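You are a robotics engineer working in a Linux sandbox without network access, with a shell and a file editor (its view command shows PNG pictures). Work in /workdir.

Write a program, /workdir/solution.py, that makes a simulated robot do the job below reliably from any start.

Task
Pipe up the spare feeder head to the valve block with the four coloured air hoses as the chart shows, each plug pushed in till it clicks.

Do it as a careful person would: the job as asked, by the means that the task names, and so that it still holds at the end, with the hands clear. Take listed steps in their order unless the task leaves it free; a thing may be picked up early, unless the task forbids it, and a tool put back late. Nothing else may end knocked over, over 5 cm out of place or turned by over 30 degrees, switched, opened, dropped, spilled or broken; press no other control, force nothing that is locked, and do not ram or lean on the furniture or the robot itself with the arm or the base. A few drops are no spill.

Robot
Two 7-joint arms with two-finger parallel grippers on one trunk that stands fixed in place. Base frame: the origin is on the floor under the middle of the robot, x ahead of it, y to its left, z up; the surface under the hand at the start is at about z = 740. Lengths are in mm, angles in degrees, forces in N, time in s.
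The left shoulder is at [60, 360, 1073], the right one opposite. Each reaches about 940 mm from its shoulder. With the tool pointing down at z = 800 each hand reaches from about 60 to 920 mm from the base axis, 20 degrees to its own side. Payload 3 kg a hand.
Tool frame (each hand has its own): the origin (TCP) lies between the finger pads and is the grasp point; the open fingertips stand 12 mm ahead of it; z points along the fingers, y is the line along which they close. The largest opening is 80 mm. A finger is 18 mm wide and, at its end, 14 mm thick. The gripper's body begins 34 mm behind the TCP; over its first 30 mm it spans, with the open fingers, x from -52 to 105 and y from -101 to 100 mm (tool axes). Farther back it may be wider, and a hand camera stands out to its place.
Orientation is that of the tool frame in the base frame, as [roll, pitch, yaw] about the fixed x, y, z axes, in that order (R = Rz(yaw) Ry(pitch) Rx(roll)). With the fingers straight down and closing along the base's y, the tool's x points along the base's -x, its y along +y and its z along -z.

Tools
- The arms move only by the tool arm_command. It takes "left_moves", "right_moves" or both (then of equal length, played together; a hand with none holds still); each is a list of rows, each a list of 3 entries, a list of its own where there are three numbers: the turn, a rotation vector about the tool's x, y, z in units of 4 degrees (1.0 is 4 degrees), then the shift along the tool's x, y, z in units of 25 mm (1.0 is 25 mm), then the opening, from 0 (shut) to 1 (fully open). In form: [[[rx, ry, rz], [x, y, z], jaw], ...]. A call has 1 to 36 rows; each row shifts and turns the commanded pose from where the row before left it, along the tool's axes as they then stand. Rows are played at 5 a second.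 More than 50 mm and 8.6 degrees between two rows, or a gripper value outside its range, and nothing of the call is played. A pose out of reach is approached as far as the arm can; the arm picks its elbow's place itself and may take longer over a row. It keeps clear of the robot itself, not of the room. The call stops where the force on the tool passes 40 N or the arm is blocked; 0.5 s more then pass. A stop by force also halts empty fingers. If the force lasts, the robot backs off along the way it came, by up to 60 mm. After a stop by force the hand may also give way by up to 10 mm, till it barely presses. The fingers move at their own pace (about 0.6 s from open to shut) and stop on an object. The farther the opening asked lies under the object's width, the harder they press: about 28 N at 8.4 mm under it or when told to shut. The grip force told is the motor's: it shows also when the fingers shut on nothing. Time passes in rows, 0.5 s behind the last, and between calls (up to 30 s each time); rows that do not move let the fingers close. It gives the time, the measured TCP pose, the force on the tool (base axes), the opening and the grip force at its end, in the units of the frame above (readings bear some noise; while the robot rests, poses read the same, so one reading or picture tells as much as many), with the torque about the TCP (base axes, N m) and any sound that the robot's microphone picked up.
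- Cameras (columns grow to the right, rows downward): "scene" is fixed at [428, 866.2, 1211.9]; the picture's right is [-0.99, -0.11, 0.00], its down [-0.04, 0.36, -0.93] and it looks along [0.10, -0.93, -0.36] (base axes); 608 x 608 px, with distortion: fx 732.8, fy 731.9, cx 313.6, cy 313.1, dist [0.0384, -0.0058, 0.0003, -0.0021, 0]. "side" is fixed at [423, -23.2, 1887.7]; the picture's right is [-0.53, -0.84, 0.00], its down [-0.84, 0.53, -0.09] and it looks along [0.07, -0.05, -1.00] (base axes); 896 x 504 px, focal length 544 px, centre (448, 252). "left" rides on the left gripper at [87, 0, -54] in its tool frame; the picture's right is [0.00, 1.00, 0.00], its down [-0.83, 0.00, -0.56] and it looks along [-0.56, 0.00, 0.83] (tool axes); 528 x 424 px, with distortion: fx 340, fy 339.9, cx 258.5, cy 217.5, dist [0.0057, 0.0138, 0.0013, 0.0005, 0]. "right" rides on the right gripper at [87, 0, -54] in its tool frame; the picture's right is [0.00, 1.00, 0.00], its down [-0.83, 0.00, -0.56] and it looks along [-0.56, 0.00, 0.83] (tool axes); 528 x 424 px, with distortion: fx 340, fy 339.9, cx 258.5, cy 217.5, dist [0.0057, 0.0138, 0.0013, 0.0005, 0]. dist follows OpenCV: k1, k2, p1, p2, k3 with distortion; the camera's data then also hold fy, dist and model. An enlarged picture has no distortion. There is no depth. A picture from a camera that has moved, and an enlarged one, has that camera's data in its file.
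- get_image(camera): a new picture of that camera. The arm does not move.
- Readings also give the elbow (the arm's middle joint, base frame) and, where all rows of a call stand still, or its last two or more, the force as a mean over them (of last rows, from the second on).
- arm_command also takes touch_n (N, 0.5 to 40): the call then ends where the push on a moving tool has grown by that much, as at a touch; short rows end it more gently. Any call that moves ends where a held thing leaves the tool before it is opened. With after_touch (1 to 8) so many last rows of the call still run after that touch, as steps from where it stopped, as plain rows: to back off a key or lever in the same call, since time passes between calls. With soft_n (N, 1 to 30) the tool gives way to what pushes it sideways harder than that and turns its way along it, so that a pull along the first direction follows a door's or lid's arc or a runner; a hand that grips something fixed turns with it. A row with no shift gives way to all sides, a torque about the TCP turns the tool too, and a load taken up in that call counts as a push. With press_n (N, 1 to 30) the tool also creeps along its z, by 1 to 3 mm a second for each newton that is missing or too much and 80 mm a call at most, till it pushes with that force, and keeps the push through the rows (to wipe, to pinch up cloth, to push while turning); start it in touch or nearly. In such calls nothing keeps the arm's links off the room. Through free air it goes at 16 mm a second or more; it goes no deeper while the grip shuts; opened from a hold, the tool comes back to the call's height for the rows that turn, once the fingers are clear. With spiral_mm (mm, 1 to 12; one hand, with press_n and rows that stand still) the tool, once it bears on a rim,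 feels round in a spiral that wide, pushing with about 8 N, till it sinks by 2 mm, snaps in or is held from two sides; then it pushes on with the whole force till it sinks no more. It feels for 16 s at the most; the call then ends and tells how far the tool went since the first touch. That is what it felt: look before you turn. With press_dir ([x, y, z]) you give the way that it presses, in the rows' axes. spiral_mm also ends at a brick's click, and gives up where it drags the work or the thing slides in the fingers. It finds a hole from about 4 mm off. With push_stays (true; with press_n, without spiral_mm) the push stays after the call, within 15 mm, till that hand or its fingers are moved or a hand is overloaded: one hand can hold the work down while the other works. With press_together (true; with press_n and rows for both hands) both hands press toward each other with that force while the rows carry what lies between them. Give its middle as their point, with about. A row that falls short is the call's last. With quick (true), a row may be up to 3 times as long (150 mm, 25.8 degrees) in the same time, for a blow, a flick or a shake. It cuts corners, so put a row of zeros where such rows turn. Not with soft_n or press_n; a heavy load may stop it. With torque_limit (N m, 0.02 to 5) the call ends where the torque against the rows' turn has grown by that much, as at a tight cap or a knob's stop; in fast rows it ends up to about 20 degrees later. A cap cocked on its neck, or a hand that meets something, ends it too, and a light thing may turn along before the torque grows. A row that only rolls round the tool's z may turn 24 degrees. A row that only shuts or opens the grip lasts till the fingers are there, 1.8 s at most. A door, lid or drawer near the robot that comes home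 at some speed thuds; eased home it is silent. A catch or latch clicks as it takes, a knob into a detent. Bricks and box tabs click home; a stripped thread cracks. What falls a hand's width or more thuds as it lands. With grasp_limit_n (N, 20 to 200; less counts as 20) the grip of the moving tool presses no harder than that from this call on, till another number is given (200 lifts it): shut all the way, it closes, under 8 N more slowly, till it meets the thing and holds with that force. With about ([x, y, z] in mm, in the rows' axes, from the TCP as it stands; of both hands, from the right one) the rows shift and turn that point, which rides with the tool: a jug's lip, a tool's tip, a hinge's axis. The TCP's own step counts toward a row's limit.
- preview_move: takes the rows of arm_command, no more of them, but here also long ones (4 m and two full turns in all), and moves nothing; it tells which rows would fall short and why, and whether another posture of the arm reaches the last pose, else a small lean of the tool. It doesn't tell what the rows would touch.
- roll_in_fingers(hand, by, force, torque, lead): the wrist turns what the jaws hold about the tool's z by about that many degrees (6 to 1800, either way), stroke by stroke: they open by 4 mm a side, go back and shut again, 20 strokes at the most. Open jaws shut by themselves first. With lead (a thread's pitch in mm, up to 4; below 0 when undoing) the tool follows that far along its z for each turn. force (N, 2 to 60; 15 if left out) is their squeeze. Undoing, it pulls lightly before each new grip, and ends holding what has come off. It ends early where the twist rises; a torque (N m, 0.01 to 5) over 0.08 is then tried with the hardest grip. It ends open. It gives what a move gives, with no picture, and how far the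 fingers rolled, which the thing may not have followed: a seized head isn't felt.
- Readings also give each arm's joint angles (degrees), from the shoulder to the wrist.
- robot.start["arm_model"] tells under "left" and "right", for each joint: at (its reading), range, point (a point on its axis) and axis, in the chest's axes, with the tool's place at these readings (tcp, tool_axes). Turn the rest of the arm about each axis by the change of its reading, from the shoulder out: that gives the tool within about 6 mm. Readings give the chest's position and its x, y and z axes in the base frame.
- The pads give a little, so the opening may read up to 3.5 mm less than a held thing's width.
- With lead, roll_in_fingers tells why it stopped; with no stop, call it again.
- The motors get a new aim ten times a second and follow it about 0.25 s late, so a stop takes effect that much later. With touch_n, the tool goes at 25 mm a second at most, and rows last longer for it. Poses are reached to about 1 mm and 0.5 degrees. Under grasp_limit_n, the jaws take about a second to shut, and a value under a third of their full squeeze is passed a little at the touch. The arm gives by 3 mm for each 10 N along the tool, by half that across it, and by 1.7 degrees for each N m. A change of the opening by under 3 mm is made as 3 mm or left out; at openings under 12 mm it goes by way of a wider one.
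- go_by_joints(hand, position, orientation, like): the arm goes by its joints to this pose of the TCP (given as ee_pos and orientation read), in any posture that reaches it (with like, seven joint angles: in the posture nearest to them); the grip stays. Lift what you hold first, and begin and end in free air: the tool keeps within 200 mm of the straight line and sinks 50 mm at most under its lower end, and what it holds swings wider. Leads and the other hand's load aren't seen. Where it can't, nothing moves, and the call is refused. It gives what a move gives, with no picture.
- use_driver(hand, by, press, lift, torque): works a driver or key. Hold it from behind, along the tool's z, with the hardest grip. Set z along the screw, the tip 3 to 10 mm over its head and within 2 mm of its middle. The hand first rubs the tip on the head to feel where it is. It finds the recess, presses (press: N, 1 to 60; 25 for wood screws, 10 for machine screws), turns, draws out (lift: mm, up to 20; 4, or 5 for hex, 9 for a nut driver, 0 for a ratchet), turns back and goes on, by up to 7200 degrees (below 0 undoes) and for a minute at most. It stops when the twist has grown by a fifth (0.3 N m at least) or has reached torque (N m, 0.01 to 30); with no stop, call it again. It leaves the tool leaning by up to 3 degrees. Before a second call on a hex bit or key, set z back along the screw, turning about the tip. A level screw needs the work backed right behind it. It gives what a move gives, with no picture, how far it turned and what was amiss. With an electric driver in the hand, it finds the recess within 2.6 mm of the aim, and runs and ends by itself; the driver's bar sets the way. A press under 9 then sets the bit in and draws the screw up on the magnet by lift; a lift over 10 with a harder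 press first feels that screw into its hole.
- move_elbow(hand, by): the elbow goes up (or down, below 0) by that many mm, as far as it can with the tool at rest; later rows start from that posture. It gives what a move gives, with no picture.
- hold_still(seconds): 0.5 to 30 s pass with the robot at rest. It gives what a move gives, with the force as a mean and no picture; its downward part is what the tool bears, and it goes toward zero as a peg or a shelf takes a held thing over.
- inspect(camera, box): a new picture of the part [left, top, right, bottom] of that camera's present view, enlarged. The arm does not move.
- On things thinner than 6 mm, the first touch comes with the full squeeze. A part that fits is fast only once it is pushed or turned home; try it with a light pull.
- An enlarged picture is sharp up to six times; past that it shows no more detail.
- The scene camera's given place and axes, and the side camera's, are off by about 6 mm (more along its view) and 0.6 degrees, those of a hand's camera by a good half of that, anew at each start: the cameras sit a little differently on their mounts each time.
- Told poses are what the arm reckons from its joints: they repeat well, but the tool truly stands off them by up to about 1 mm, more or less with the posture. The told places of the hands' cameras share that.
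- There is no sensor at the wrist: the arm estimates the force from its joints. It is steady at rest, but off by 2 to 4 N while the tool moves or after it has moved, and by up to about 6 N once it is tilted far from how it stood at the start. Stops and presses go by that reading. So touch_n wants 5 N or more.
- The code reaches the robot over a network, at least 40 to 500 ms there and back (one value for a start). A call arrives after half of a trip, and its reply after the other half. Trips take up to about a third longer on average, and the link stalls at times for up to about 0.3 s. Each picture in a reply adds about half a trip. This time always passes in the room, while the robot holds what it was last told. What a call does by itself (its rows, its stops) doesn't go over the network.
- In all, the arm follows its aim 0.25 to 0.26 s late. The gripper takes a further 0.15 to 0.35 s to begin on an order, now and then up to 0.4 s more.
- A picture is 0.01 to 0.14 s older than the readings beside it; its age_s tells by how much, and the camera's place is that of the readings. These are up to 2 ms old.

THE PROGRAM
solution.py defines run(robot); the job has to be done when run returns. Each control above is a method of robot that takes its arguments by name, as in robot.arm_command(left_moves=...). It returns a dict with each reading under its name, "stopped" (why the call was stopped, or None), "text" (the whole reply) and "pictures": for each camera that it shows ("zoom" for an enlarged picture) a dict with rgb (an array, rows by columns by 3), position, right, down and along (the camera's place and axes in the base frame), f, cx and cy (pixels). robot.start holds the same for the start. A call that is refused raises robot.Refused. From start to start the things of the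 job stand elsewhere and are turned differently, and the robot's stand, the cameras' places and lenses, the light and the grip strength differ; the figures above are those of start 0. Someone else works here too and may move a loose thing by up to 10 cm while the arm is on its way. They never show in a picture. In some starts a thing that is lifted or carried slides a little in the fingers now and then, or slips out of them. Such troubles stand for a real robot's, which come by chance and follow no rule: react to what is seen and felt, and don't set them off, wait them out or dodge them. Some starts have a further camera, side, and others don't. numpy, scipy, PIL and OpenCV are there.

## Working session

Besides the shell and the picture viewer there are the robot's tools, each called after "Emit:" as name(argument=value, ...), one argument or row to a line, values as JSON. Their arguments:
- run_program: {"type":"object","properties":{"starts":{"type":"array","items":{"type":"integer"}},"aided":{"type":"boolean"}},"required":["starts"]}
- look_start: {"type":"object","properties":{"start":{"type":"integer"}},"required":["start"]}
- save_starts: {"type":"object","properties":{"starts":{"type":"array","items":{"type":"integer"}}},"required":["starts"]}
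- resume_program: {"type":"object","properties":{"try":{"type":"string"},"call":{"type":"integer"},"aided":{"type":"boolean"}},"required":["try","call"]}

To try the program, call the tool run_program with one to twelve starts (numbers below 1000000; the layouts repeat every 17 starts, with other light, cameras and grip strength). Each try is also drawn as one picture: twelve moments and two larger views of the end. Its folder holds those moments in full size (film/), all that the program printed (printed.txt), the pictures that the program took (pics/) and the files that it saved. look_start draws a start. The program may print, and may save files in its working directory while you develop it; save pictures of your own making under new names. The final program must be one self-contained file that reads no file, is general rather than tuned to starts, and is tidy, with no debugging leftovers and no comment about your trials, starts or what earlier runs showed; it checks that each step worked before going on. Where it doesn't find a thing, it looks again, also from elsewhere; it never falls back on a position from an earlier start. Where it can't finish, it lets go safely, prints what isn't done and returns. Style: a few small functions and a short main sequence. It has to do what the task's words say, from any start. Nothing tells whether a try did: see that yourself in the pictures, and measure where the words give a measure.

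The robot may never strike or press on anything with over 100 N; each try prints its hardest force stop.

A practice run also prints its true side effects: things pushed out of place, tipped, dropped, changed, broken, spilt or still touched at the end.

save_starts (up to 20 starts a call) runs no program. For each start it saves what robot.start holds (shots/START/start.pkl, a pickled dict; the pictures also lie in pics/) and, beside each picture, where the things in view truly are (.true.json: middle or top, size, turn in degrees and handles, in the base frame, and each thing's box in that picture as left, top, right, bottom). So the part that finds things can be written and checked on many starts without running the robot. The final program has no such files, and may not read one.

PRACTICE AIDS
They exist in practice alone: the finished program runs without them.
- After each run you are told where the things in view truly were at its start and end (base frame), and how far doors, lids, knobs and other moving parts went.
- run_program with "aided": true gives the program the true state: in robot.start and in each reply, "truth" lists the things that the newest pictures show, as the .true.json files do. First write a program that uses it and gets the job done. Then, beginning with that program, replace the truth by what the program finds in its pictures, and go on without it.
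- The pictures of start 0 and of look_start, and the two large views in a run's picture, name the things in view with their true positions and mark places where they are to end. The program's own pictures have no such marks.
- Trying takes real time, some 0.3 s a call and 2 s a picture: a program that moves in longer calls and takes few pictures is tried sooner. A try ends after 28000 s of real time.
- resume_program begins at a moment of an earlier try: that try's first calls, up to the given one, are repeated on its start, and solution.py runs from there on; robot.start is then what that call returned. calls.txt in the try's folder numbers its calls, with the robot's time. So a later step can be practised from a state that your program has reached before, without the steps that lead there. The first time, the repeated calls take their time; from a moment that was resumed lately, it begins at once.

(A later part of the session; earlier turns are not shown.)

Emit:
run_program(
  starts=[27,30,32,33,36,39,43,44,48,49,61,65],
)

```text
start 27: the program ran to its end; ended at 506 s after 315 calls; force stops 0; side effects: none; picture: runs/024_start27/film.png
truly, at the start (base frame, mm): red air hose middle [499.0, -4.0, 743.0]; red hose plug middle [619.0, -7.0, 747.0], turned -113.0 degrees; red hose plug middle [584.0, -90.0, 747.0], turned -113.0 degrees; blue air hose middle [605.0, 423.0, 743.0]; blue hose plug middle [720.0, 389.0, 747.0], turned -129.0 degrees; blue hose plug middle [664.0, 318.0, 747.0], turned -129.0 degrees; yellow air hose middle [427.0, 31.0, 745.0]; yellow hose plug middle [542.0, 66.0, 747.0], turned -95.0 degrees; yellow hose plug middle [536.0, -22.0, 748.0], turned -96.0 degrees; green air hose middle [354.0, -309.0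, 741.0]; green hose plug middle [467.0, -269.0, 747.0], turned -93.0 degrees; green hose plug middle [463.0, -358.0, 747.0], turned -92.0 degrees
truly, at the end (base frame, mm): red air hose middle [588.0, 18.0, 772.0]; red hose plug middle [678.0, 161.0, 790.0], turned -93.0 degrees; red hose plug middle [657.0, -136.0, 790.0], turned -94.0 degrees; blue air hose middle [566.0, 18.0, 772.0]; blue hose plug middle [675.0, 115.0, 790.0], turned -94.0 degrees; blue hose plug middle [661.0, -90.0, 790.0], turned -94.0 degrees; yellow air hose middle [580.0, -74.0, 773.0]; yellow hose plug middle [672.0, 69.0, 790.0], turned -94.0 degrees; yellow hose plug middle [651.0, -228.0, 790.0], turned -95.0 degrees; green air hose middle [560.0, -71.0, 770.0]; green hose plug middle [668.0, 23.0, 790.0], turned -94.0 degrees; green hose plug middle [654.0, -182.0, 790.0], turned -94.0 degrees
All eight plugs are clicked in.

start 30: the program ran to its end; ended at 490 s after 325 calls; force stops 0; side effects: none; picture: runs/024_start30/film.png
truly, at the start (base frame, mm): red air hose middle [642.0, -79.0, 743.0]; red hose plug middle [744.0, -14.0, 747.0], turned -79.0 degrees; red hose plug middle [760.0, -102.0, 747.0], turned -79.0 degrees; blue air hose middle [432.0, 360.0, 743.0]; blue hose plug middle [553.0, 358.0, 747.0], turned -113.0 degrees; blue hose plug middle [518.0, 275.0, 747.0], turned -113.0 degrees; yellow air hose middle [520.0, 7.0, 743.0]; yellow hose plug middle [604.0, 94.0, 747.0], turned -66.0 degrees; yellow hose plug middle [641.0, 12.0, 747.0], turned -66.0 degrees; green air hose middle [587.0, -229.0, 743.0]; green hose plug middle [706.0, -212.0, 747.0], turned -104.0 degrees; green hose plug middle [685.0, -299.0,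 747.0], turned -104.0 degrees
truly, at the end (base frame, mm): red air hose middle [673.0, 48.0, 772.0]; red hose plug middle [725.0, 208.0, 790.0], turned -79.0 degrees; red hose plug middle [780.0, -84.0, 790.0], turned -80.0 degrees; blue air hose middle [652.0, 42.0, 772.0]; blue hose plug middle [733.0, 163.0, 790.0], turned -79.0 degrees; blue hose plug middle [771.0, -39.0, 790.0], turned -80.0 degrees; yellow air hose middle [689.0, -44.0, 773.0]; yellow hose plug middle [742.0, 118.0, 790.0], turned -79.0 degrees; yellow hose plug middle [797.0, -174.0, 790.0], turned -80.0 degrees; green air hose middle [669.0, -46.0, 770.0]; green hose plug middle [750.0, 73.0, 790.0], turned -79.0 degrees; green hose plug middle [788.0, -129.0, 790.0], turned -79.0 degrees
All eight plugs are clicked in.

start 32: the program crashed; ended at 315 s after 252 calls; force stops 92, the hardest at 68 N; side effects: ah blue hose is still touched; picture: runs/024_start32/film.png
truly, at the start (base frame, mm): red air hose middle [473.0, -77.0, 743.0]; red hose plug middle [593.0, -63.0, 747.0], turned -105.0 degrees; red hose plug middle [570.0, -150.0, 747.0], turned -105.0 degrees; blue air hose middle [467.0, 279.0, 743.0]; blue hose plug middle [553.0, 363.0, 747.0], turned -67.0 degrees; blue hose plug middle [588.0, 280.0, 747.0], turned -67.0 degrees; yellow air hose middle [354.0, -9.0, 740.0]; yellow hose plug middle [457.0, 54.0, 747.0], turned -79.0 degrees; yellow hose plug middle [471.0, -34.0, 748.0], turned -80.0 degrees; green air hose middle [629.0, -305.0, 743.0]; green hose plug middle [750.0, -296.0, 747.0], turned -108.0 degrees; green hose plug middle [722.0, -382.0, 747.0], turned -108.0 degrees; hose chart middle [903.0, 118.0, 913.0], turned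 -79.0 degrees
truly, at the end (base frame, mm): red air hose middle [476.0, -79.0, 743.0]; red hose plug middle [596.0, -69.0, 748.0], turned -107.0 degrees; red hose plug middle [570.0, -150.0, 748.0], turned -103.0 degrees; blue air hose middle [588.0, 30.0, 855.0]; blue hose plug middle [615.0, 175.0, 791.0], turned -74.0 degrees; blue hose plug middle [657.0, -26.0, 793.0], turned -78.0 degrees; yellow air hose middle [376.0, -111.0, 741.0]; yellow hose plug middle [455.0, 22.0, 748.0], turned -45.0 degrees; yellow hose plug middle [497.0, -181.0, 747.0], turned -91.0 degrees; green air hose middle [629.0, -305.0, 743.0]; green hose plug middle [750.0, -296.0, 747.0], turned -108.0 degrees; green hose plug middle [722.0, -382.0, 747.0], turned -108.0 degrees; hose chart middle [903.0, 118.0, 913.0], turned -79.0 degrees
Traceback (most recent call last):
  File "solution.py", line 1012, in run
    SPY=_Spy(robot); _run(SPY)
                     ~~~~^^^^^
  File "solution.py", line 979, in run
    pipe_up(site)
    ~~~~~~~^^^^^^
  File "solution.py", line 957, in pipe_up
    site.survey(); SNAP(site)
    ~~~~~~~~~~~^^
  File "solution.py", line 613, in survey
    arm.rise(Pose(self.bench.at(-110, arm.side * 220, 1110), self.bench.yaw, -25))
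    ~~~~~~~~^^^^^^^^^^^^^^^^^^^^^^^^^^^^^^^^^^^^^^^^^^^^^^^^^^^^^^^^^^^^^^^^^^^^^^
  File "solution.py", line 284, in rise
    self.go(goal, rest=2)
    ~~~~~~~^^^^^^^^^^^^^^
  File "solution.py", line 261, in go
    self.move(*goals, **options)
    ~~~~~~~~~^^^^^^^^^^^^^^^^^^^
  File "solution.py", line 253, in move
    self.note(self.robot.arm_command(**{self.hand + "_moves": self.rows(part)}, **options))
              ~~~~~~~~~~~~~~~~~~~~~~^^^^^^^^^^^^^^^^^^^^^^^^^^^^^^^^^^^^^^^^^^^^^^^^^^^^^^
  File "solution.py", line 998, in call
    try: r=f(**k)
           ~^^^^^
Refused: row 1 steps farther than a row can; nothing moved

start 33: the program ran to its end; ended at 528 s after 332 calls; force stops 0; side effects: none; picture: runs/024_start33/film.png
truly, at the start (base frame, mm): red air hose middle [540.0, 20.0, 743.0]; red hose plug middle [660.0, 8.0, 747.0], turned -118.0 degrees; red hose plug middle [618.0, -72.0, 747.0], turned -118.0 degrees; blue air hose middle [601.0, 272.0, 743.0]; blue hose plug middle [672.0, 369.0, 747.0], turned -58.0 degrees; blue hose plug middle [719.0, 292.0, 747.0], turned -58.0 degrees; yellow air hose middle [410.0, 52.0, 744.0]; yellow hose plug middle [489.0, 142.0, 747.0], turned -63.0 degrees; yellow hose plug middle [531.0, 61.0, 748.0], turned -64.0 degrees; green air hose middle [419.0, -296.0, 743.0]; green hose plug middle [504.0, -211.0, 747.0], turned -67.0 degrees; green hose plug middle [539.0, -294.0, 747.0], turned -67.0 degrees; hose chart middle [870.0, -116.0, 913.0], turned -91.0 degrees
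truly, at the end (base frame, mm): red air hose middle [583.0, 71.0, 771.0]; red hose plug middle [675.0, 214.0, 790.0], turned -93.0 degrees; red hose plug middle [652.0, -83.0, 790.0], turned -95.0 degrees; blue air hose middle [563.0, 73.0, 768.0]; blue hose plug middle [672.0, 168.0, 790.0], turned -94.0 degrees; blue hose plug middle [656.0, -37.0, 790.0], turned -95.0 degrees; yellow air hose middle [575.0, -20.0, 773.0]; yellow hose plug middle [668.0, 122.0, 790.0], turned -94.0 degrees; yellow hose plug middle [645.0, -174.0, 790.0], turned -96.0 degrees; green air hose middle [554.0, -18.0, 771.0]; green hose plug middle [664.0, 76.0, 790.0], turned -94.0 degrees; green hose plug middle [648.0, -129.0, 790.0], turned -94.0 degrees; hose chart middle [870.0, -116.0, 913.0], turned -91.0 degrees
All eight plugs are clicked in.

start 36: the program ran to its end; ended at 560 s after 340 calls; force stops 0; side effects: none; picture: runs/024_start36/film.png
truly, at the start (base frame, mm): red air hose middle [479.0, 153.0, 743.0]; red hose plug middle [595.0, 184.0, 747.0], turned -98.0 degrees; red hose plug middle [585.0, 95.0, 747.0], turned -97.0 degrees; blue air hose middle [448.0, 527.0, 743.0]; blue hose plug middle [569.0, 527.0, 747.0], turned -112.0 degrees; blue hose plug middle [535.0, 444.0, 747.0], turned -112.0 degrees; yellow air hose middle [367.0, 209.0, 744.0]; yellow hose plug middle [474.0, 280.0, 747.0], turned -75.0 degrees; yellow hose plug middle [483.0, 171.0, 748.0], turned -85.0 degrees; green air hose middle [542.0, -97.0, 743.0]; green hose plug middle [659.0, -72.0, 747.0], turned -100.0 degrees; green hose plug middle [644.0, -161.0, 747.0], turned -100.0 degrees
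truly, at the end (base frame, mm): red air hose middle [537.0, 188.0, 771.0]; red hose plug middle [587.0, 350.0, 790.0], turned -78.0 degrees; red hose plug middle [645.0, 58.0, 790.0], turned -79.0 degrees; blue air hose middle [516.0, 182.0, 772.0]; blue hose plug middle [595.0, 305.0, 790.0], turned -79.0 degrees; blue hose plug middle [637.0, 103.0, 790.0], turned -79.0 degrees; yellow air hose middle [555.0, 98.0, 774.0]; yellow hose plug middle [605.0, 260.0, 790.0], turned -78.0 degrees; yellow hose plug middle [664.0, -32.0, 790.0], turned -79.0 degrees; green air hose middle [534.0, 95.0, 770.0]; green hose plug middle [614.0, 215.0, 790.0], turned -78.0 degrees; green hose plug middle [655.0, 13.0, 790.0], turned -79.0 degrees
All eight plugs are clicked in.

start 39: the program ran to its end; ended at 516 s after 319 calls; force stops 0; side effects: none; picture: runs/024_start39/film.png
truly, at the start (base frame, mm): red air hose middle [556.0, 34.0, 750.0]; red hose plug middle [675.0, 65.0, 747.0], turned -103.0 degrees; red hose plug middle [655.0, -23.0, 747.0], turned -103.0 degrees; blue air hose middle [599.0, 381.0, 743.0]; blue hose plug middle [718.0, 402.0, 747.0], turned -102.0 degrees; blue hose plug middle [699.0, 314.0, 747.0], turned -102.0 degrees; yellow air hose middle [451.0, -45.0, 743.0]; yellow hose plug middle [517.0, 57.0, 747.0], turned -54.0 degrees; yellow hose plug middle [569.0, -16.0, 747.0], turned -54.0 degrees; green air hose middle [479.0, -219.0, 743.0]; green hose plug middle [595.0, -187.0, 747.0], turned -96.0 degrees; green hose plug middle [585.0, -277.0, 747.0], turned -96.0 degrees
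truly, at the end (base frame, mm): red air hose middle [610.0, 67.0, 773.0]; red hose plug middle [680.0, 222.0, 790.0], turned -86.0 degrees; red hose plug middle [699.0, -75.0, 790.0], turned -87.0 degrees; blue air hose middle [587.0, 66.0, 772.0]; blue hose plug middle [683.0, 176.0, 790.0], turned -86.0 degrees; blue hose plug middle [696.0, -29.0, 790.0], turned -87.0 degrees; yellow air hose middle [614.0, -23.0, 774.0]; yellow hose plug middle [686.0, 130.0, 790.0], turned -86.0 degrees; yellow hose plug middle [705.0, -167.0, 790.0], turned -87.0 degrees; green air hose middle [593.0, -24.0, 771.0]; green hose plug middle [689.0, 84.0, 790.0], turned -86.0 degrees; green hose plug middle [702.0, -121.0, 790.0], turned -86.0 degrees; hose chart middle [929.0, -5.0, 913.0], turned -73.0 degrees
All eight plugs are clicked in.

start 43: the program ran to its end; ended at 435 s after 301 calls; force stops 0; side effects: none; picture: runs/024_start43/film.png
truly, at the start (base frame, mm): red air hose middle [622.0, -47.0, 743.0]; red hose plug middle [742.0, -49.0, 747.0], turned -113.0 degrees; red hose plug middle [708.0, -132.0, 747.0], turned -113.0 degrees; blue air hose middle [536.0, 282.0, 743.0]; blue hose plug middle [637.0, 348.0, 747.0], turned -79.0 degrees; blue hose plug middle [654.0, 260.0, 747.0], turned -79.0 degrees; yellow air hose middle [474.0, 166.0, 743.0]; yellow hose plug middle [591.0, 198.0, 747.0], turned -97.0 degrees; yellow hose plug middle [580.0, 108.0, 747.0], turned -97.0 degrees; green air hose middle [693.0, -398.0, 743.0]; green hose plug middle [781.0, -316.0, 747.0], turned -69.0 degrees; green hose plug middle [814.0, -399.0, 747.0], turned -69.0 degrees; hose chart middle [943.0, 146.0, 913.0], turned -90.0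 degrees
truly, at the end (base frame, mm): red air hose middle [651.0, 69.0, 772.0]; red hose plug middle [705.0, 230.0, 790.0], turned -80.0 degrees; red hose plug middle [756.0, -64.0, 790.0], turned -81.0 degrees; blue air hose middle [631.0, 65.0, 768.0]; blue hose plug middle [713.0, 184.0, 790.0], turned -80.0 degrees; blue hose plug middle [748.0, -18.0, 790.0], turned -81.0 degrees; yellow air hose middle [666.0, -22.0, 773.0]; yellow hose plug middle [721.0, 139.0, 790.0], turned -79.0 degrees; yellow hose plug middle [772.0, -154.0, 790.0], turned -81.0 degrees; green air hose middle [645.0, -24.0, 771.0]; green hose plug middle [729.0, 94.0, 790.0], turned -80.0 degrees; green hose plug middle [764.0, -109.0, 790.0], turned -81.0 degrees; hose chart middle [943.0, 146.0, 913.0], turned -90.0 degrees
All eight plugs are clicked in.

start 44: the program ran to its end; ended at 502 s after 319 calls; force stops 0; side effects: none; picture: runs/024_start44/film.png
truly, at the start (base frame, mm): red air hose middle [499.0, -5.0, 743.0]; red hose plug middle [619.0, -7.0, 747.0], turned -113.0 degrees; red hose plug middle [584.0, -90.0, 747.0], turned -113.0 degrees; blue air hose middle [605.0, 423.0, 743.0]; blue hose plug middle [720.0, 389.0, 747.0], turned -129.0 degrees; blue hose plug middle [664.0, 318.0, 747.0], turned -129.0 degrees; yellow air hose middle [427.0, 31.0, 745.0]; yellow hose plug middle [542.0, 66.0, 747.0], turned -95.0 degrees; yellow hose plug middle [536.0, -22.0, 748.0], turned -96.0 degrees; green air hose middle [354.0, -309.0, 741.0]; green hose plug middle [467.0, -269.0, 747.0], turned -93.0 degrees; green hose plug middle [463.0, -358.0, 747.0], turned -92.0 degrees
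truly, at the end (base frame, mm): red air hose middle [587.0, 18.0, 771.0]; red hose plug middle [678.0, 161.0, 790.0], turned -93.0 degrees; red hose plug middle [657.0, -136.0, 790.0], turned -94.0 degrees; blue air hose middle [566.0, 18.0, 771.0]; blue hose plug middle [675.0, 115.0, 790.0], turned -94.0 degrees; blue hose plug middle [661.0, -90.0, 790.0], turned -94.0 degrees; yellow air hose middle [580.0, -74.0, 773.0]; yellow hose plug middle [672.0, 69.0, 790.0], turned -93.0 degrees; yellow hose plug middle [651.0, -228.0, 790.0], turned -95.0 degrees; green air hose middle [560.0, -72.0, 770.0]; green hose plug middle [668.0, 23.0, 790.0], turned -93.0 degrees; green hose plug middle [654.0, -182.0, 790.0], turned -94.0 degrees
All eight plugs are clicked in.

start 48: the program ran to its end; ended at 585 s after 355 calls; force stops 0; side effects: none; picture: runs/024_start48/film.png
truly, at the start (base frame, mm): red air hose middle [395.0, 2.0, 743.0]; red hose plug middle [481.0, 86.0, 747.0], turned -68.0 degrees; red hose plug middle [515.0, 3.0, 747.0], turned -68.0 degrees; blue air hose middle [448.0, 289.0, 743.0]; blue hose plug middle [495.0, 400.0, 747.0], turned -45.0 degrees; blue hose plug middle [559.0, 337.0, 747.0], turned -45.0 degrees; yellow air hose middle [385.0, 153.0, 744.0]; yellow hose plug middle [445.0, 257.0, 748.0], turned -52.0 degrees; yellow hose plug middle [501.0, 187.0, 747.0], turned -51.0 degrees; green air hose middle [393.0, -233.0, 743.0]; green hose plug middle [478.0, -147.0, 747.0], turned -66.0 degrees; green hose plug middle [514.0, -230.0, 747.0], turned -66.0 degrees; hose chart middle [777.0, 49.0, 913.0], turned -84.0 degrees
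truly, at the end (base frame, mm): red air hose middle [490.0, 132.0, 771.0]; red hose plug middle [557.0, 288.0, 790.0], turned -84.0 degrees; red hose plug middle [584.0, -8.0, 790.0], turned -85.0 degrees; blue air hose middle [470.0, 129.0, 768.0]; blue hose plug middle [561.0, 242.0, 790.0], turned -85.0 degrees; blue hose plug middle [580.0, 37.0, 790.0], turned -85.0 degrees; yellow air hose middle [498.0, 41.0, 773.0]; yellow hose plug middle [565.0, 196.0, 790.0], turned -85.0 degrees; yellow hose plug middle [592.0, -100.0, 790.0], turned -85.0 degrees; green air hose middle [477.0, 39.0, 771.0]; green hose plug middle [569.0, 151.0, 790.0], turned -84.0 degrees; green hose plug middle [588.0, -55.0, 790.0], turned -85.0 degrees; hose chart middle [777.0, 49.0, 913.0], turned -84.0 degrees
All eight plugs are clicked in.

start 49: the program ran to its end; ended at 1125 s after 690 calls; force stops 4, the hardest at 59 N; side effects: none; picture: runs/024_start49/film.png
truly, at the start (base frame, mm): red air hose middle [473.0, -77.0, 743.0]; red hose plug middle [593.0, -63.0, 747.0], turned -105.0 degrees; red hose plug middle [570.0, -149.0, 747.0], turned -105.0 degrees; blue air hose middle [467.0, 279.0, 743.0]; blue hose plug middle [553.0, 364.0, 747.0], turned -67.0 degrees; blue hose plug middle [587.0, 281.0, 747.0], turned -67.0 degrees; yellow air hose middle [354.0, -9.0, 740.0]; yellow hose plug middle [457.0, 55.0, 747.0], turned -79.0 degrees; yellow hose plug middle [471.0, -34.0, 748.0], turned -80.0 degrees; green air hose middle [629.0, -305.0, 743.0]; green hose plug middle [750.0, -296.0, 747.0], turned -108.0 degrees; green hose plug middle [722.0, -382.0, 747.0], turned -108.0 degrees; hose chart middle [903.0, 119.0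, 913.0], turned -79.0 degrees
truly, at the end (base frame, mm): red air hose middle [536.0, -19.0, 765.0]; red hose plug middle [496.0, -42.0, 748.0], turned 158.0 degrees; red hose plug middle [673.0, -68.0, 790.0], turned -79.0 degrees; blue air hose middle [539.0, 69.0, 777.0]; blue hose plug middle [617.0, 177.0, 790.0], turned -77.0 degrees; blue hose plug middle [663.0, -24.0, 790.0], turned -77.0 degrees; yellow air hose middle [580.0, -32.0, 789.0]; yellow hose plug middle [628.0, 132.0, 790.0], turned -76.0 degrees; yellow hose plug middle [695.0, -158.0, 790.0], turned -77.0 degrees; green air hose middle [559.0, -37.0, 781.0]; green hose plug middle [638.0, 87.0, 790.0], turned -76.0 degrees; green hose plug middle [685.0, -113.0, 790.0], turned -77.0 degrees
Not done: red plug

start 61: the program ran to its end; ended at 508 s after 337 calls; force stops 0; side effects: none; picture: runs/024_start61/film.png
truly, at the start (base frame, mm): red air hose middle [499.0, -4.0, 743.0]; red hose plug middle [619.0, -7.0, 747.0], turned -113.0 degrees; red hose plug middle [584.0, -90.0, 747.0], turned -113.0 degrees; blue air hose middle [605.0, 423.0, 743.0]; blue hose plug middle [720.0, 389.0, 747.0], turned -129.0 degrees; blue hose plug middle [664.0, 318.0, 747.0], turned -129.0 degrees; yellow air hose middle [427.0, 31.0, 745.0]; yellow hose plug middle [542.0, 66.0, 747.0], turned -95.0 degrees; yellow hose plug middle [536.0, -22.0, 748.0], turned -96.0 degrees; green air hose middle [354.0, -309.0, 741.0]; green hose plug middle [467.0, -269.0, 747.0], turned -93.0 degrees; green hose plug middle [463.0, -358.0, 747.0], turned -92.0 degrees
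truly, at the end (base frame, mm): red air hose middle [587.0, 18.0, 772.0]; red hose plug middle [678.0, 161.0, 790.0], turned -93.0 degrees; red hose plug middle [657.0, -136.0, 790.0], turned -94.0 degrees; blue air hose middle [566.0, 18.0, 772.0]; blue hose plug middle [675.0, 115.0, 790.0], turned -95.0 degrees; blue hose plug middle [661.0, -90.0, 790.0], turned -94.0 degrees; yellow air hose middle [580.0, -74.0, 774.0]; yellow hose plug middle [672.0, 69.0, 790.0], turned -93.0 degrees; yellow hose plug middle [651.0, -228.0, 790.0], turned -94.0 degrees; green air hose middle [560.0, -71.0, 771.0]; green hose plug middle [669.0, 23.0, 790.0], turned -94.0 degrees; green hose plug middle [654.0, -182.0, 790.0], turned -94.0 degrees
All eight plugs are clicked in.

start 65: the program ran to its end; ended at 486 s after 349 calls; force stops 0; side effects: none; picture: runs/024_start65/film.png
truly, at the start (base frame, mm): red air hose middle [395.0, 2.0, 743.0]; red hose plug middle [481.0, 86.0, 747.0], turned -68.0 degrees; red hose plug middle [515.0, 2.0, 747.0], turned -68.0 degrees; blue air hose middle [448.0, 289.0, 743.0]; blue hose plug middle [495.0, 400.0, 747.0], turned -45.0 degrees; blue hose plug middle [559.0, 337.0, 747.0], turned -45.0 degrees; yellow air hose middle [385.0, 153.0, 744.0]; yellow hose plug middle [445.0, 257.0, 748.0], turned -52.0 degrees; yellow hose plug middle [501.0, 187.0, 747.0], turned -51.0 degrees; green air hose middle [393.0, -233.0, 743.0]; green hose plug middle [478.0, -147.0, 747.0], turned -66.0 degrees; green hose plug middle [514.0, -230.0, 747.0], turned -66.0 degrees; hose chart middle [777.0, 49.0, 913.0], turned -84.0 degrees
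truly, at the end (base frame, mm): red air hose middle [490.0, 132.0, 772.0]; red hose plug middle [557.0, 288.0, 790.0], turned -84.0 degrees; red hose plug middle [584.0, -8.0, 790.0], turned -86.0 degrees; blue air hose middle [469.0, 129.0, 770.0]; blue hose plug middle [561.0, 242.0, 790.0], turned -85.0 degrees; blue hose plug middle [580.0, 37.0, 790.0], turned -85.0 degrees; yellow air hose middle [497.0, 41.0, 774.0]; yellow hose plug middle [565.0, 196.0, 790.0], turned -84.0 degrees; yellow hose plug middle [592.0, -100.0, 790.0], turned -85.0 degrees; green air hose middle [476.0, 40.0, 772.0]; green hose plug middle [569.0, 150.0, 790.0], turned -84.0 degrees; green hose plug middle [588.0, -55.0, 790.0], turned -85.0 degrees; hose chart middle [777.0, 49.0, 913.0], turned -84.0 degrees
All eight plugs are clicked in.
```

```bash
cd /workdir && ls && cat ev.sh sum.sh hl.sh && ls runs* 2>/dev/null | tail -30; wc -l src/*.py
```

```text
__pycache__
base.py
classify.py
dev.py
ed.py
ev.sh
exp1.py
exp2.py
exp3.py
exp4.py
frames.pkl
geo.py
hl.sh
inject.py
kin.py
maps.py
mk.py
mkres.py
montage.py
pics
resume.py
runs
shots
show.py
solution.py
src
start0
sum.sh
t1.py
t10.py
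t11.py
t12.py
t13.py
t14.py
t15.py
t16.py
t17.py
t18.py
t19.py
t2.py
t20.py
t21.py
t22.py
t3.py
t30.pkl
t30.py
t31.py
t32.py
t33.py
t34.pkl
t34.py
t35.py
t4.py
t5.py
t6.py
t7.py
t8.py
t9.py
v
wrap.py
#!/bin/bash
grep -E '^(SURVEY|CONNECT|SHIFT|TROUBLE|PUSH)' runs/$1/log.txt | awk '/^SURVEY/{printf "\n%s/%s ",$2,$4;next}{printf "%s; ",$0}' | sed 's/  */ /g' | cut -c1-170; echo
#!/bin/bash
for d in runs/$1_*; do echo ${d#runs/} $(grep -c SURVEY $d/log.txt) "$(grep ^TROUBLE $d/log.txt | grep -v INJ| cut -c9-70 | sort | uniq -c | tr -s '\n ' '; ')"; done
#!/bin/bash
grep -v '^#' runs/$1/log.txt | grep -v '   socket\|SURVEY\|truth-est' | cut -c1-130
020_start17
020_start18
020_start19
020_start23
020_start24
020_start25
020_start31
020_start7
021_start20
021_start21
021_start22
021_start26
021_start27
021_start28
021_start29
021_start31
022_start26
023_start27
024_start27
024_start30
024_start32
024_start33
024_start36
024_start39
024_start43
024_start44
024_start48
024_start49
024_start61
024_start65
   51 src/a_head.py
   69 src/b_view.py
   68 src/c_blocks.py
  134 src/d_arm.py
   68 src/e_find.py
   28 src/f_chart.py
   81 src/g_plugs.py
  134 src/h_survey.py
   85 src/i_plan.py
  183 src/j_moves.py
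   83 src/k_main.py
  984 total
```

```bash
cd /workdir && cat src/a_head.py src/b_view.py src/c_blocks.py src/d_arm.py
```

```text
"""Pipe the spare feeder head to the valve block with the four air hoses, as the chart shows.

Lengths are in mm, angles in degrees, forces in N; places are in the robot's base frame.
"""
import collections
import contextlib
import itertools

import cv2
import numpy as np
from scipy import ndimage
from scipy.optimize import least_squares
from scipy.sparse import csgraph
from scipy.spatial.distance import cdist
from scipy.spatial.transform import Rotation

HANDS = ("left", "right")
UP = np.array([0.0, 0.0, 1.0])
HUES = {"red": 2.0, "yellow": 47.0, "green": 137.0, "blue": 221.0}
LEAST_SATURATION = {"red": 0.36, "yellow": 0.44, "green": 0.27, "blue": 0.36}

BENCH_Z, BENCH_DEPTH, BENCH_HALF = 740.0, 295, 560
SOCKET_Z, SOCKET_PITCH, RING_RADIUS = 790.0, 46.0, 9.2
BLOCKS_HALF, BESIDE_BLOCKS = 262, 40    # the blocks' half width with their feet; free depth beside them
SLEEVE_RADIUS, SLEEVE_HALF, FERRULE_RADIUS, PIN_LENGTH = 7.5, 12.1, 5.5, 15.0
HOSE_LENGTH, WIDE_OPEN, AJAR = 460.0, 80.0, 25.0
GRIP_LEAN, GRIP_BACK, GRIP_UP, CARRY_Z, LOOK_Z = 20.0, 7.0, 8.0, 825.0, 815.0
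ROUNDS = 40


def heading(yaw, pitch=0.0):
    yaw, pitch = np.radians([yaw, pitch])
    return np.array([np.cos(yaw) * np.cos(pitch), np.sin(yaw) * np.cos(pitch), np.sin(pitch)])


def yaw_of(vector):
    return np.degrees(np.arctan2(vector[1], vector[0]))


def wrap(angle):
    return (angle + 180.0) % 360.0 - 180.0


def unit(vector):
    return vector / np.linalg.norm(vector, axis=-1, keepdims=True)


def tool_axes(yaw, lean):
    """Tool orientation with the fingers down, leaning towards the heading yaw, the camera behind them."""
    return Rotation.from_euler("yz", [-lean, yaw], degrees=True).as_matrix() @ np.diag([-1.0, 1.0, -1.0])


# ---------------------------------------------------------------- pictures

class View:
    """A picture with its camera's geometry."""

    def __init__(self, picture, gains=1.0):
        self.rgb = picture["rgb"].astype(np.float32) / np.float32(gains)
        self.size = np.array(self.rgb.shape[1::-1])
        self.matrix = np.array([[picture["f"], 0, picture["cx"]],
                                [0, picture.get("fy", picture["f"]), picture["cy"]], [0, 0, 1.0]])
        self.dist = np.array(picture.get("dist", np.zeros(5)), float)
        self.told = np.array(picture["position"], float), np.array([picture[k] for k in ("right", "down", "along")])
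        self.origin, self.axes = self.told

    def mounted(self, error):
        """Allow for the camera's error on its mount: a shift and a turn in its own axes."""
        origin, axes = self.told
        self.origin = origin + error[:3] @ axes
        self.axes = Rotation.from_rotvec(error[3:], degrees=True).as_matrix() @ axes
        return self

    def rays(self, pixels):
        flat = cv2.undistortPoints(np.array(pixels, float).reshape(-1, 1, 2), self.matrix, self.dist)[:, 0]
        return unit(np.c_[flat, np.ones(len(flat))] @ self.axes)

    def on_plane(self, pixels, point, normal=UP):
        rays = self.rays(pixels)
        return self.origin + rays * ((point - self.origin) @ normal / (rays @ normal))[:, None]

    def project(self, points):
        local = (np.asarray(points, float) - self.origin) @ self.axes.T
        flat = np.clip(local[..., :2] / np.maximum(local[..., 2:], 1e-3), -2, 2)
        x, y = flat[..., 0], flat[..., 1]
        k1, k2, p1, p2, _ = self.dist
        r2 = x * x + y * y
        radial = 1 + k1 * r2 + k2 * r2 * r2
        bent = np.stack([x * radial + 2 * p1 * x * y + p2 * (r2 + 2 * x * x),
                         y * radial + 2 * p2 * x * y + p1 * (r2 + 2 * y * y)], -1)
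        return bent * np.diag(self.matrix)[:2] + self.matrix[:2, 2]

    def scale(self, point):
        """Pixels to a millimetre at a point."""
        return self.matrix[0, 0] / ((point - self.origin) @ self.axes[2])

    def sample(self, image, points):
        """The image's values where a grid of points appears in it; zero outside."""
        pixels = self.project(points).astype(np.float32)
        return cv2.remap(image.astype(np.float32), pixels[..., 0], pixels[..., 1], cv2.INTER_LINEAR)

    def warmth(self):
        return np.log((self.rgb[..., 0] + 8) / (self.rgb[..., 2] + 8))

    def tint(self, colour):
        """How strongly each pixel leans towards a colour; zero for greys."""
        return np.log(cv2.GaussianBlur(self.rgb, (0, 0), 1.0) + 15) @ np.cos(np.radians(HUES[colour] - np.r_[0, 120, 240]))

    def colour_mask(self, colour):
        hue, saturation, value = cv2.split(cv2.cvtColor(cv2.blur(self.rgb, (2, 2)) / 255, cv2.COLOR_RGB2HSV))
        return (np.abs(wrap(hue - HUES[colour])) < 16) & (saturation > LEAST_SATURATION[colour]) & (value > 0.08)


def colour_cast(picture):
    """The camera's gains for red, green and blue, from the grey things that fill most of a picture."""
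    rgb = picture["rgb"].reshape(-1, 3) + 1.0
    ratio = rgb / rgb.mean(1, keepdims=True)
    grey = (np.abs(ratio - np.median(ratio, 0)).max(1) < 0.08) & (rgb.mean(1) > 40)
    return np.median(ratio[grey], 0)


# ---------------------------------------------------------------- the two blocks

class Block:
    """A box with four sockets in its front face, numbered from the left; yaw is the way into them."""

    def __init__(self, middle, yaw):
        self.middle, self.yaw = np.array(middle, float), float(yaw)
        self.inward, self.leftward = heading(yaw), heading(yaw + 90)

    def socket(self, index):
        return self.middle + (1.5 - index) * SOCKET_PITCH * self.leftward

    def local(self, points):
        """How far points lie inward and leftward of the middle."""
        return (points - self.middle) @ np.array([self.inward, self.leftward]).T

    def at(self, inward, leftward, z):
        return (self.middle + np.multiply.outer(inward, self.inward) + np.multiply.outer(leftward, self.leftward)
                + (z - self.middle[2]) * UP)


def ring_spots(view):
    """Places, at the sockets' height, of small brass blobs with a dark middle."""
    warmth = view.warmth()
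    scale = view.matrix[0, 0] / 340
    fine = ndimage.gaussian_filter(warmth, 0.7 * scale)
    blobs = ndimage.gaussian_filter(warmth, 2.5 * scale) - ndimage.gaussian_filter(warmth, 9 * scale)
    labels, _ = ndimage.label(ndimage.binary_fill_holes(blobs > 0.07))
    spots = []
    for label, box in enumerate(ndimage.find_objects(labels), 1):
        rows, cols = np.nonzero(labels[box] == label)
        rows, cols = rows + box[0].start, cols + box[1].start
        place = view.on_plane([cols.mean(), rows.mean()], SOCKET_Z * UP)[0]
        radius = RING_RADIUS * view.matrix[0, 0] / np.linalg.norm(place - view.origin)
        hollow = fine[round(rows.mean()), round(cols.mean())] < 0.85 * np.percentile(fine[rows, cols], 85)
        if hollow and 0.3 < len(rows) / (np.pi * radius ** 2) < 2.2:
            spots.append(place)
    return spots


def socket_rows(view):
    """The blocks of which a picture shows all four sockets, each with how blue its face is."""
    spots = np.array(ring_spots(view))
    found = []
    for a, b in itertools.permutations(spots, 2):
        block = Block((a + b) / 2, yaw_of(a - b) - 90)
        sockets = np.array([block.socket(i) for i in range(4)])
        misses = np.linalg.norm(sockets[:, None] - spots, axis=2).min(1)
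        if abs(block.yaw) < 70 and misses.max() < 5:
            face = view.sample(view.warmth(), ((sockets[1:] + sockets[:-1]) / 2)[None])
            found.append((block, -float(np.median(face))))
    return found


def ring_pixel(view, block, index, reach=12.0):
    """Where the picture shows the middle of a socket's ring near its expected place, or None."""
    step, half = 0.25, RING_RADIUS + 3
    offsets = np.arange(-half - reach, half + reach + step / 2, step)
    grid = block.socket(index) + offsets[None, :, None] * block.leftward + offsets[:, None, None] * UP
    patch = view.sample(view.warmth(), grid)
    radius = np.hypot(*np.meshgrid(*[np.arange(-half, half + step / 2, step)] * 2))
    ring = ndimage.gaussian_filter(((radius > 5.3) & (radius < RING_RADIUS)).astype(np.float32), 3)
    _, score, _, (col, row) = cv2.minMaxLoc(cv2.matchTemplate(patch, ring, cv2.TM_CCOEFF_NORMED))
    if score < 0.65:
        return None
    return view.project(grid[row + len(ring) // 2, col + len(ring) // 2])


# ---------------------------------------------------------------- the arms

class Trouble(Exception):
    """A step did not work out."""


class Pose:
    """A place of the TCP, with the hand's yaw and lean as in tool_axes."""

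    def __init__(self, place, yaw, lean):
        self.place, self.yaw, self.lean = np.array(place, float), float(yaw), float(lean)
        self.axes = tool_axes(yaw, lean)

    def shifted(self, by):
        return Pose(self.place + by, self.yaw, self.lean)

    def at_height(self, z):
        return self.shifted((z - self.place[2]) * UP)

    def steps_to(self, goal, step, turn=7.0):
        swing = np.hypot(goal.yaw - self.yaw, goal.lean - self.lean)
        count = int(np.ceil(max(np.linalg.norm(goal.place - self.place) / step, swing / turn, 1)))
        return [Pose(self.place + k * (goal.place - self.place), self.yaw + k * (goal.yaw - self.yaw),
                     self.lean + k * (goal.lean - self.lean)) for k in np.arange(1, count + 1) / count]


class Arm:
    """One arm with its gripper and camera; aim is the pose that it was last told."""

    def __init__(self, robot, hand):
        self.robot, self.hand, self.side = robot, hand, 1 if hand == "left" else -1
        self.gains, self.mount = colour_cast(robot.start["pictures"][hand]), np.zeros(6)
        self.shoulder = np.array(robot.start["arm_model"][hand]["point"][0]) + robot.start["chest position"]
        self.aim, self.gap, self.balked = Pose(np.zeros(3), 0, 0), WIDE_OPEN, False
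        self.note(robot.start)
        self.aim, self.easy_joints = self.pose, self.joints

    def note(self, reply):
        axes = Rotation.from_euler("xyz", reply[self.hand + "_orientation"], degrees=True).as_matrix()
        yaw = self.aim.yaw + wrap(yaw_of(axes[:, 1]) - 90 - self.aim.yaw)
        self.pose = Pose(reply[self.hand + "_ee_pos"], yaw, np.degrees(np.arctan2(-axes[2, 0], -axes[2, 2])))
        self.pose.axes = axes
        self.force = np.array(reply.get(self.hand + "_mean force", reply[self.hand + "_contact_force"]), float)
        self.opening, self.stopped = reply[self.hand + "_opening"], reply["stopped"]
        self.joints = reply[self.hand + "_joint angles"]
        self.clicked = any(line.startswith("heard") and "snap" in line for line in reply["text"].splitlines())

    def path(self, goals, step, turn=7.0):
        poses = [self.aim]
        for goal in goals:
            poses += poses[-1].steps_to(goal, step, turn)
        return poses

    def rows(self, poses):
        return [[(Rotation.from_matrix(a.axes.T @ b.axes).as_rotvec(degrees=True) / 4).tolist(),
                 ((b.place - a.place) @ a.axes / 25).tolist(), self.gap / WIDE_OPEN] for a, b in zip(poses, poses[1:])]

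    def move(self, *goals, step=40.0, rest=0, **options):
        """Go through the goals, then stand still for some rows; False if the move was stopped."""
        poses = self.path(goals, step)
        poses += poses[-1:] * rest
        for first in range(0, len(poses) - 1, 36):
            part = poses[first:first + 37]
            self.note(self.robot.arm_command(**{self.hand + "_moves": self.rows(part)}, **options))
            self.aim = self.pose if self.stopped else part[-1]
            if self.stopped:
                return False
        return True

    def go(self, *goals, **options):
        """Move through free air; wait for an arm that lags, and make up for one that has ended beside its aim."""
        self.move(*goals, **options)
        for wait in (True, False):
            if not self.stopped and np.linalg.norm(self.pose.place - goals[-1].place) > 3:
                self.aim = self.aim if wait else self.pose
                self.move(goals[-1], step=10, rest=5)
        if self.stopped or np.linalg.norm(self.pose.place - goals[-1].place) > 4:
            self.aim, self.balked = self.pose, True
            raise Trouble(f"the {self.hand} hand did not arrive ({self.stopped or 'out of reach'})")

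    def rise(self, goal):
        """Go to a pose high over the bench; a wound-up wrist or elbow is brought back as it stood at the start."""
        try:
            self.go(goal, rest=2)
            if abs(self.joints[2]) < 45:
                return
        except Trouble:
            self.move(Pose(self.aim.at_height(max(self.aim.place[2], 980)).place, self.aim.yaw, self.aim.lean + 20), step=15)
        if self.pose.place[2] > 900:
            orientation = Rotation.from_matrix(goal.axes).as_euler("xyz", degrees=True)
            with contextlib.suppress(self.robot.Refused):
                self.note(self.robot.go_by_joints(hand=self.hand, position=goal.place.tolist(),
                                                  orientation=orientation.tolist(), like=list(self.easy_joints)))
        self.aim = self.pose
        self.go(goal, rest=2)

    def set_gap(self, gap):
        self.gap = gap
        self.move(rest=2)

    def reaches(self, *goals):
        poses = self.path(goals, 400.0, 45.0)
        try:
            return "fall short" not in self.robot.preview_move(**{self.hand + "_moves": self.rows(poses)})["text"]
        except self.robot.Refused:
            return False

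    def ease(self, pose):
        """A rough measure of how far a pose keeps the arm from a straight wrist, the wrist's stop and full stretch."""
        out = (pose.place - self.shoulder)[:2]
        distance, turn = np.linalg.norm(out), wrap(pose.yaw - yaw_of(out))
        bend = (distance - 330) / 9.5 - 1.4 * pose.lean * np.cos(np.radians(turn))
        return min(bend, (130 - self.side * turn) / 2, 820 - distance)

    def look(self):
        return View(self.robot.get_image(camera=self.hand)["pictures"][self.hand], self.gains).mounted(self.mount)

    def look_from(self, pose):
        """A picture from a pose, or from as near to it as the arm gets; None if the pose is out of its reach."""
        if not self.reaches(pose):
            return None
        with contextlib.suppress(Trouble):
            self.go(pose, rest=2)
        return self.look()

    def look_closely(self, view, point, width):
        """An enlarged picture, about width mm wide, of the place where the present view shows a point."""
        half = width / 2 * view.scale(point) * view.size / view.size[0]
        half = np.minimum(half, view.size / 2)
        middle = np.clip(view.project(point), half, view.size - half)
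        box = np.r_[middle - half, middle + half].round().astype(int).tolist()
        return View(self.robot.inspect(camera=self.hand, box=box)["pictures"]["zoom"], self.gains).mounted(self.mount)
```

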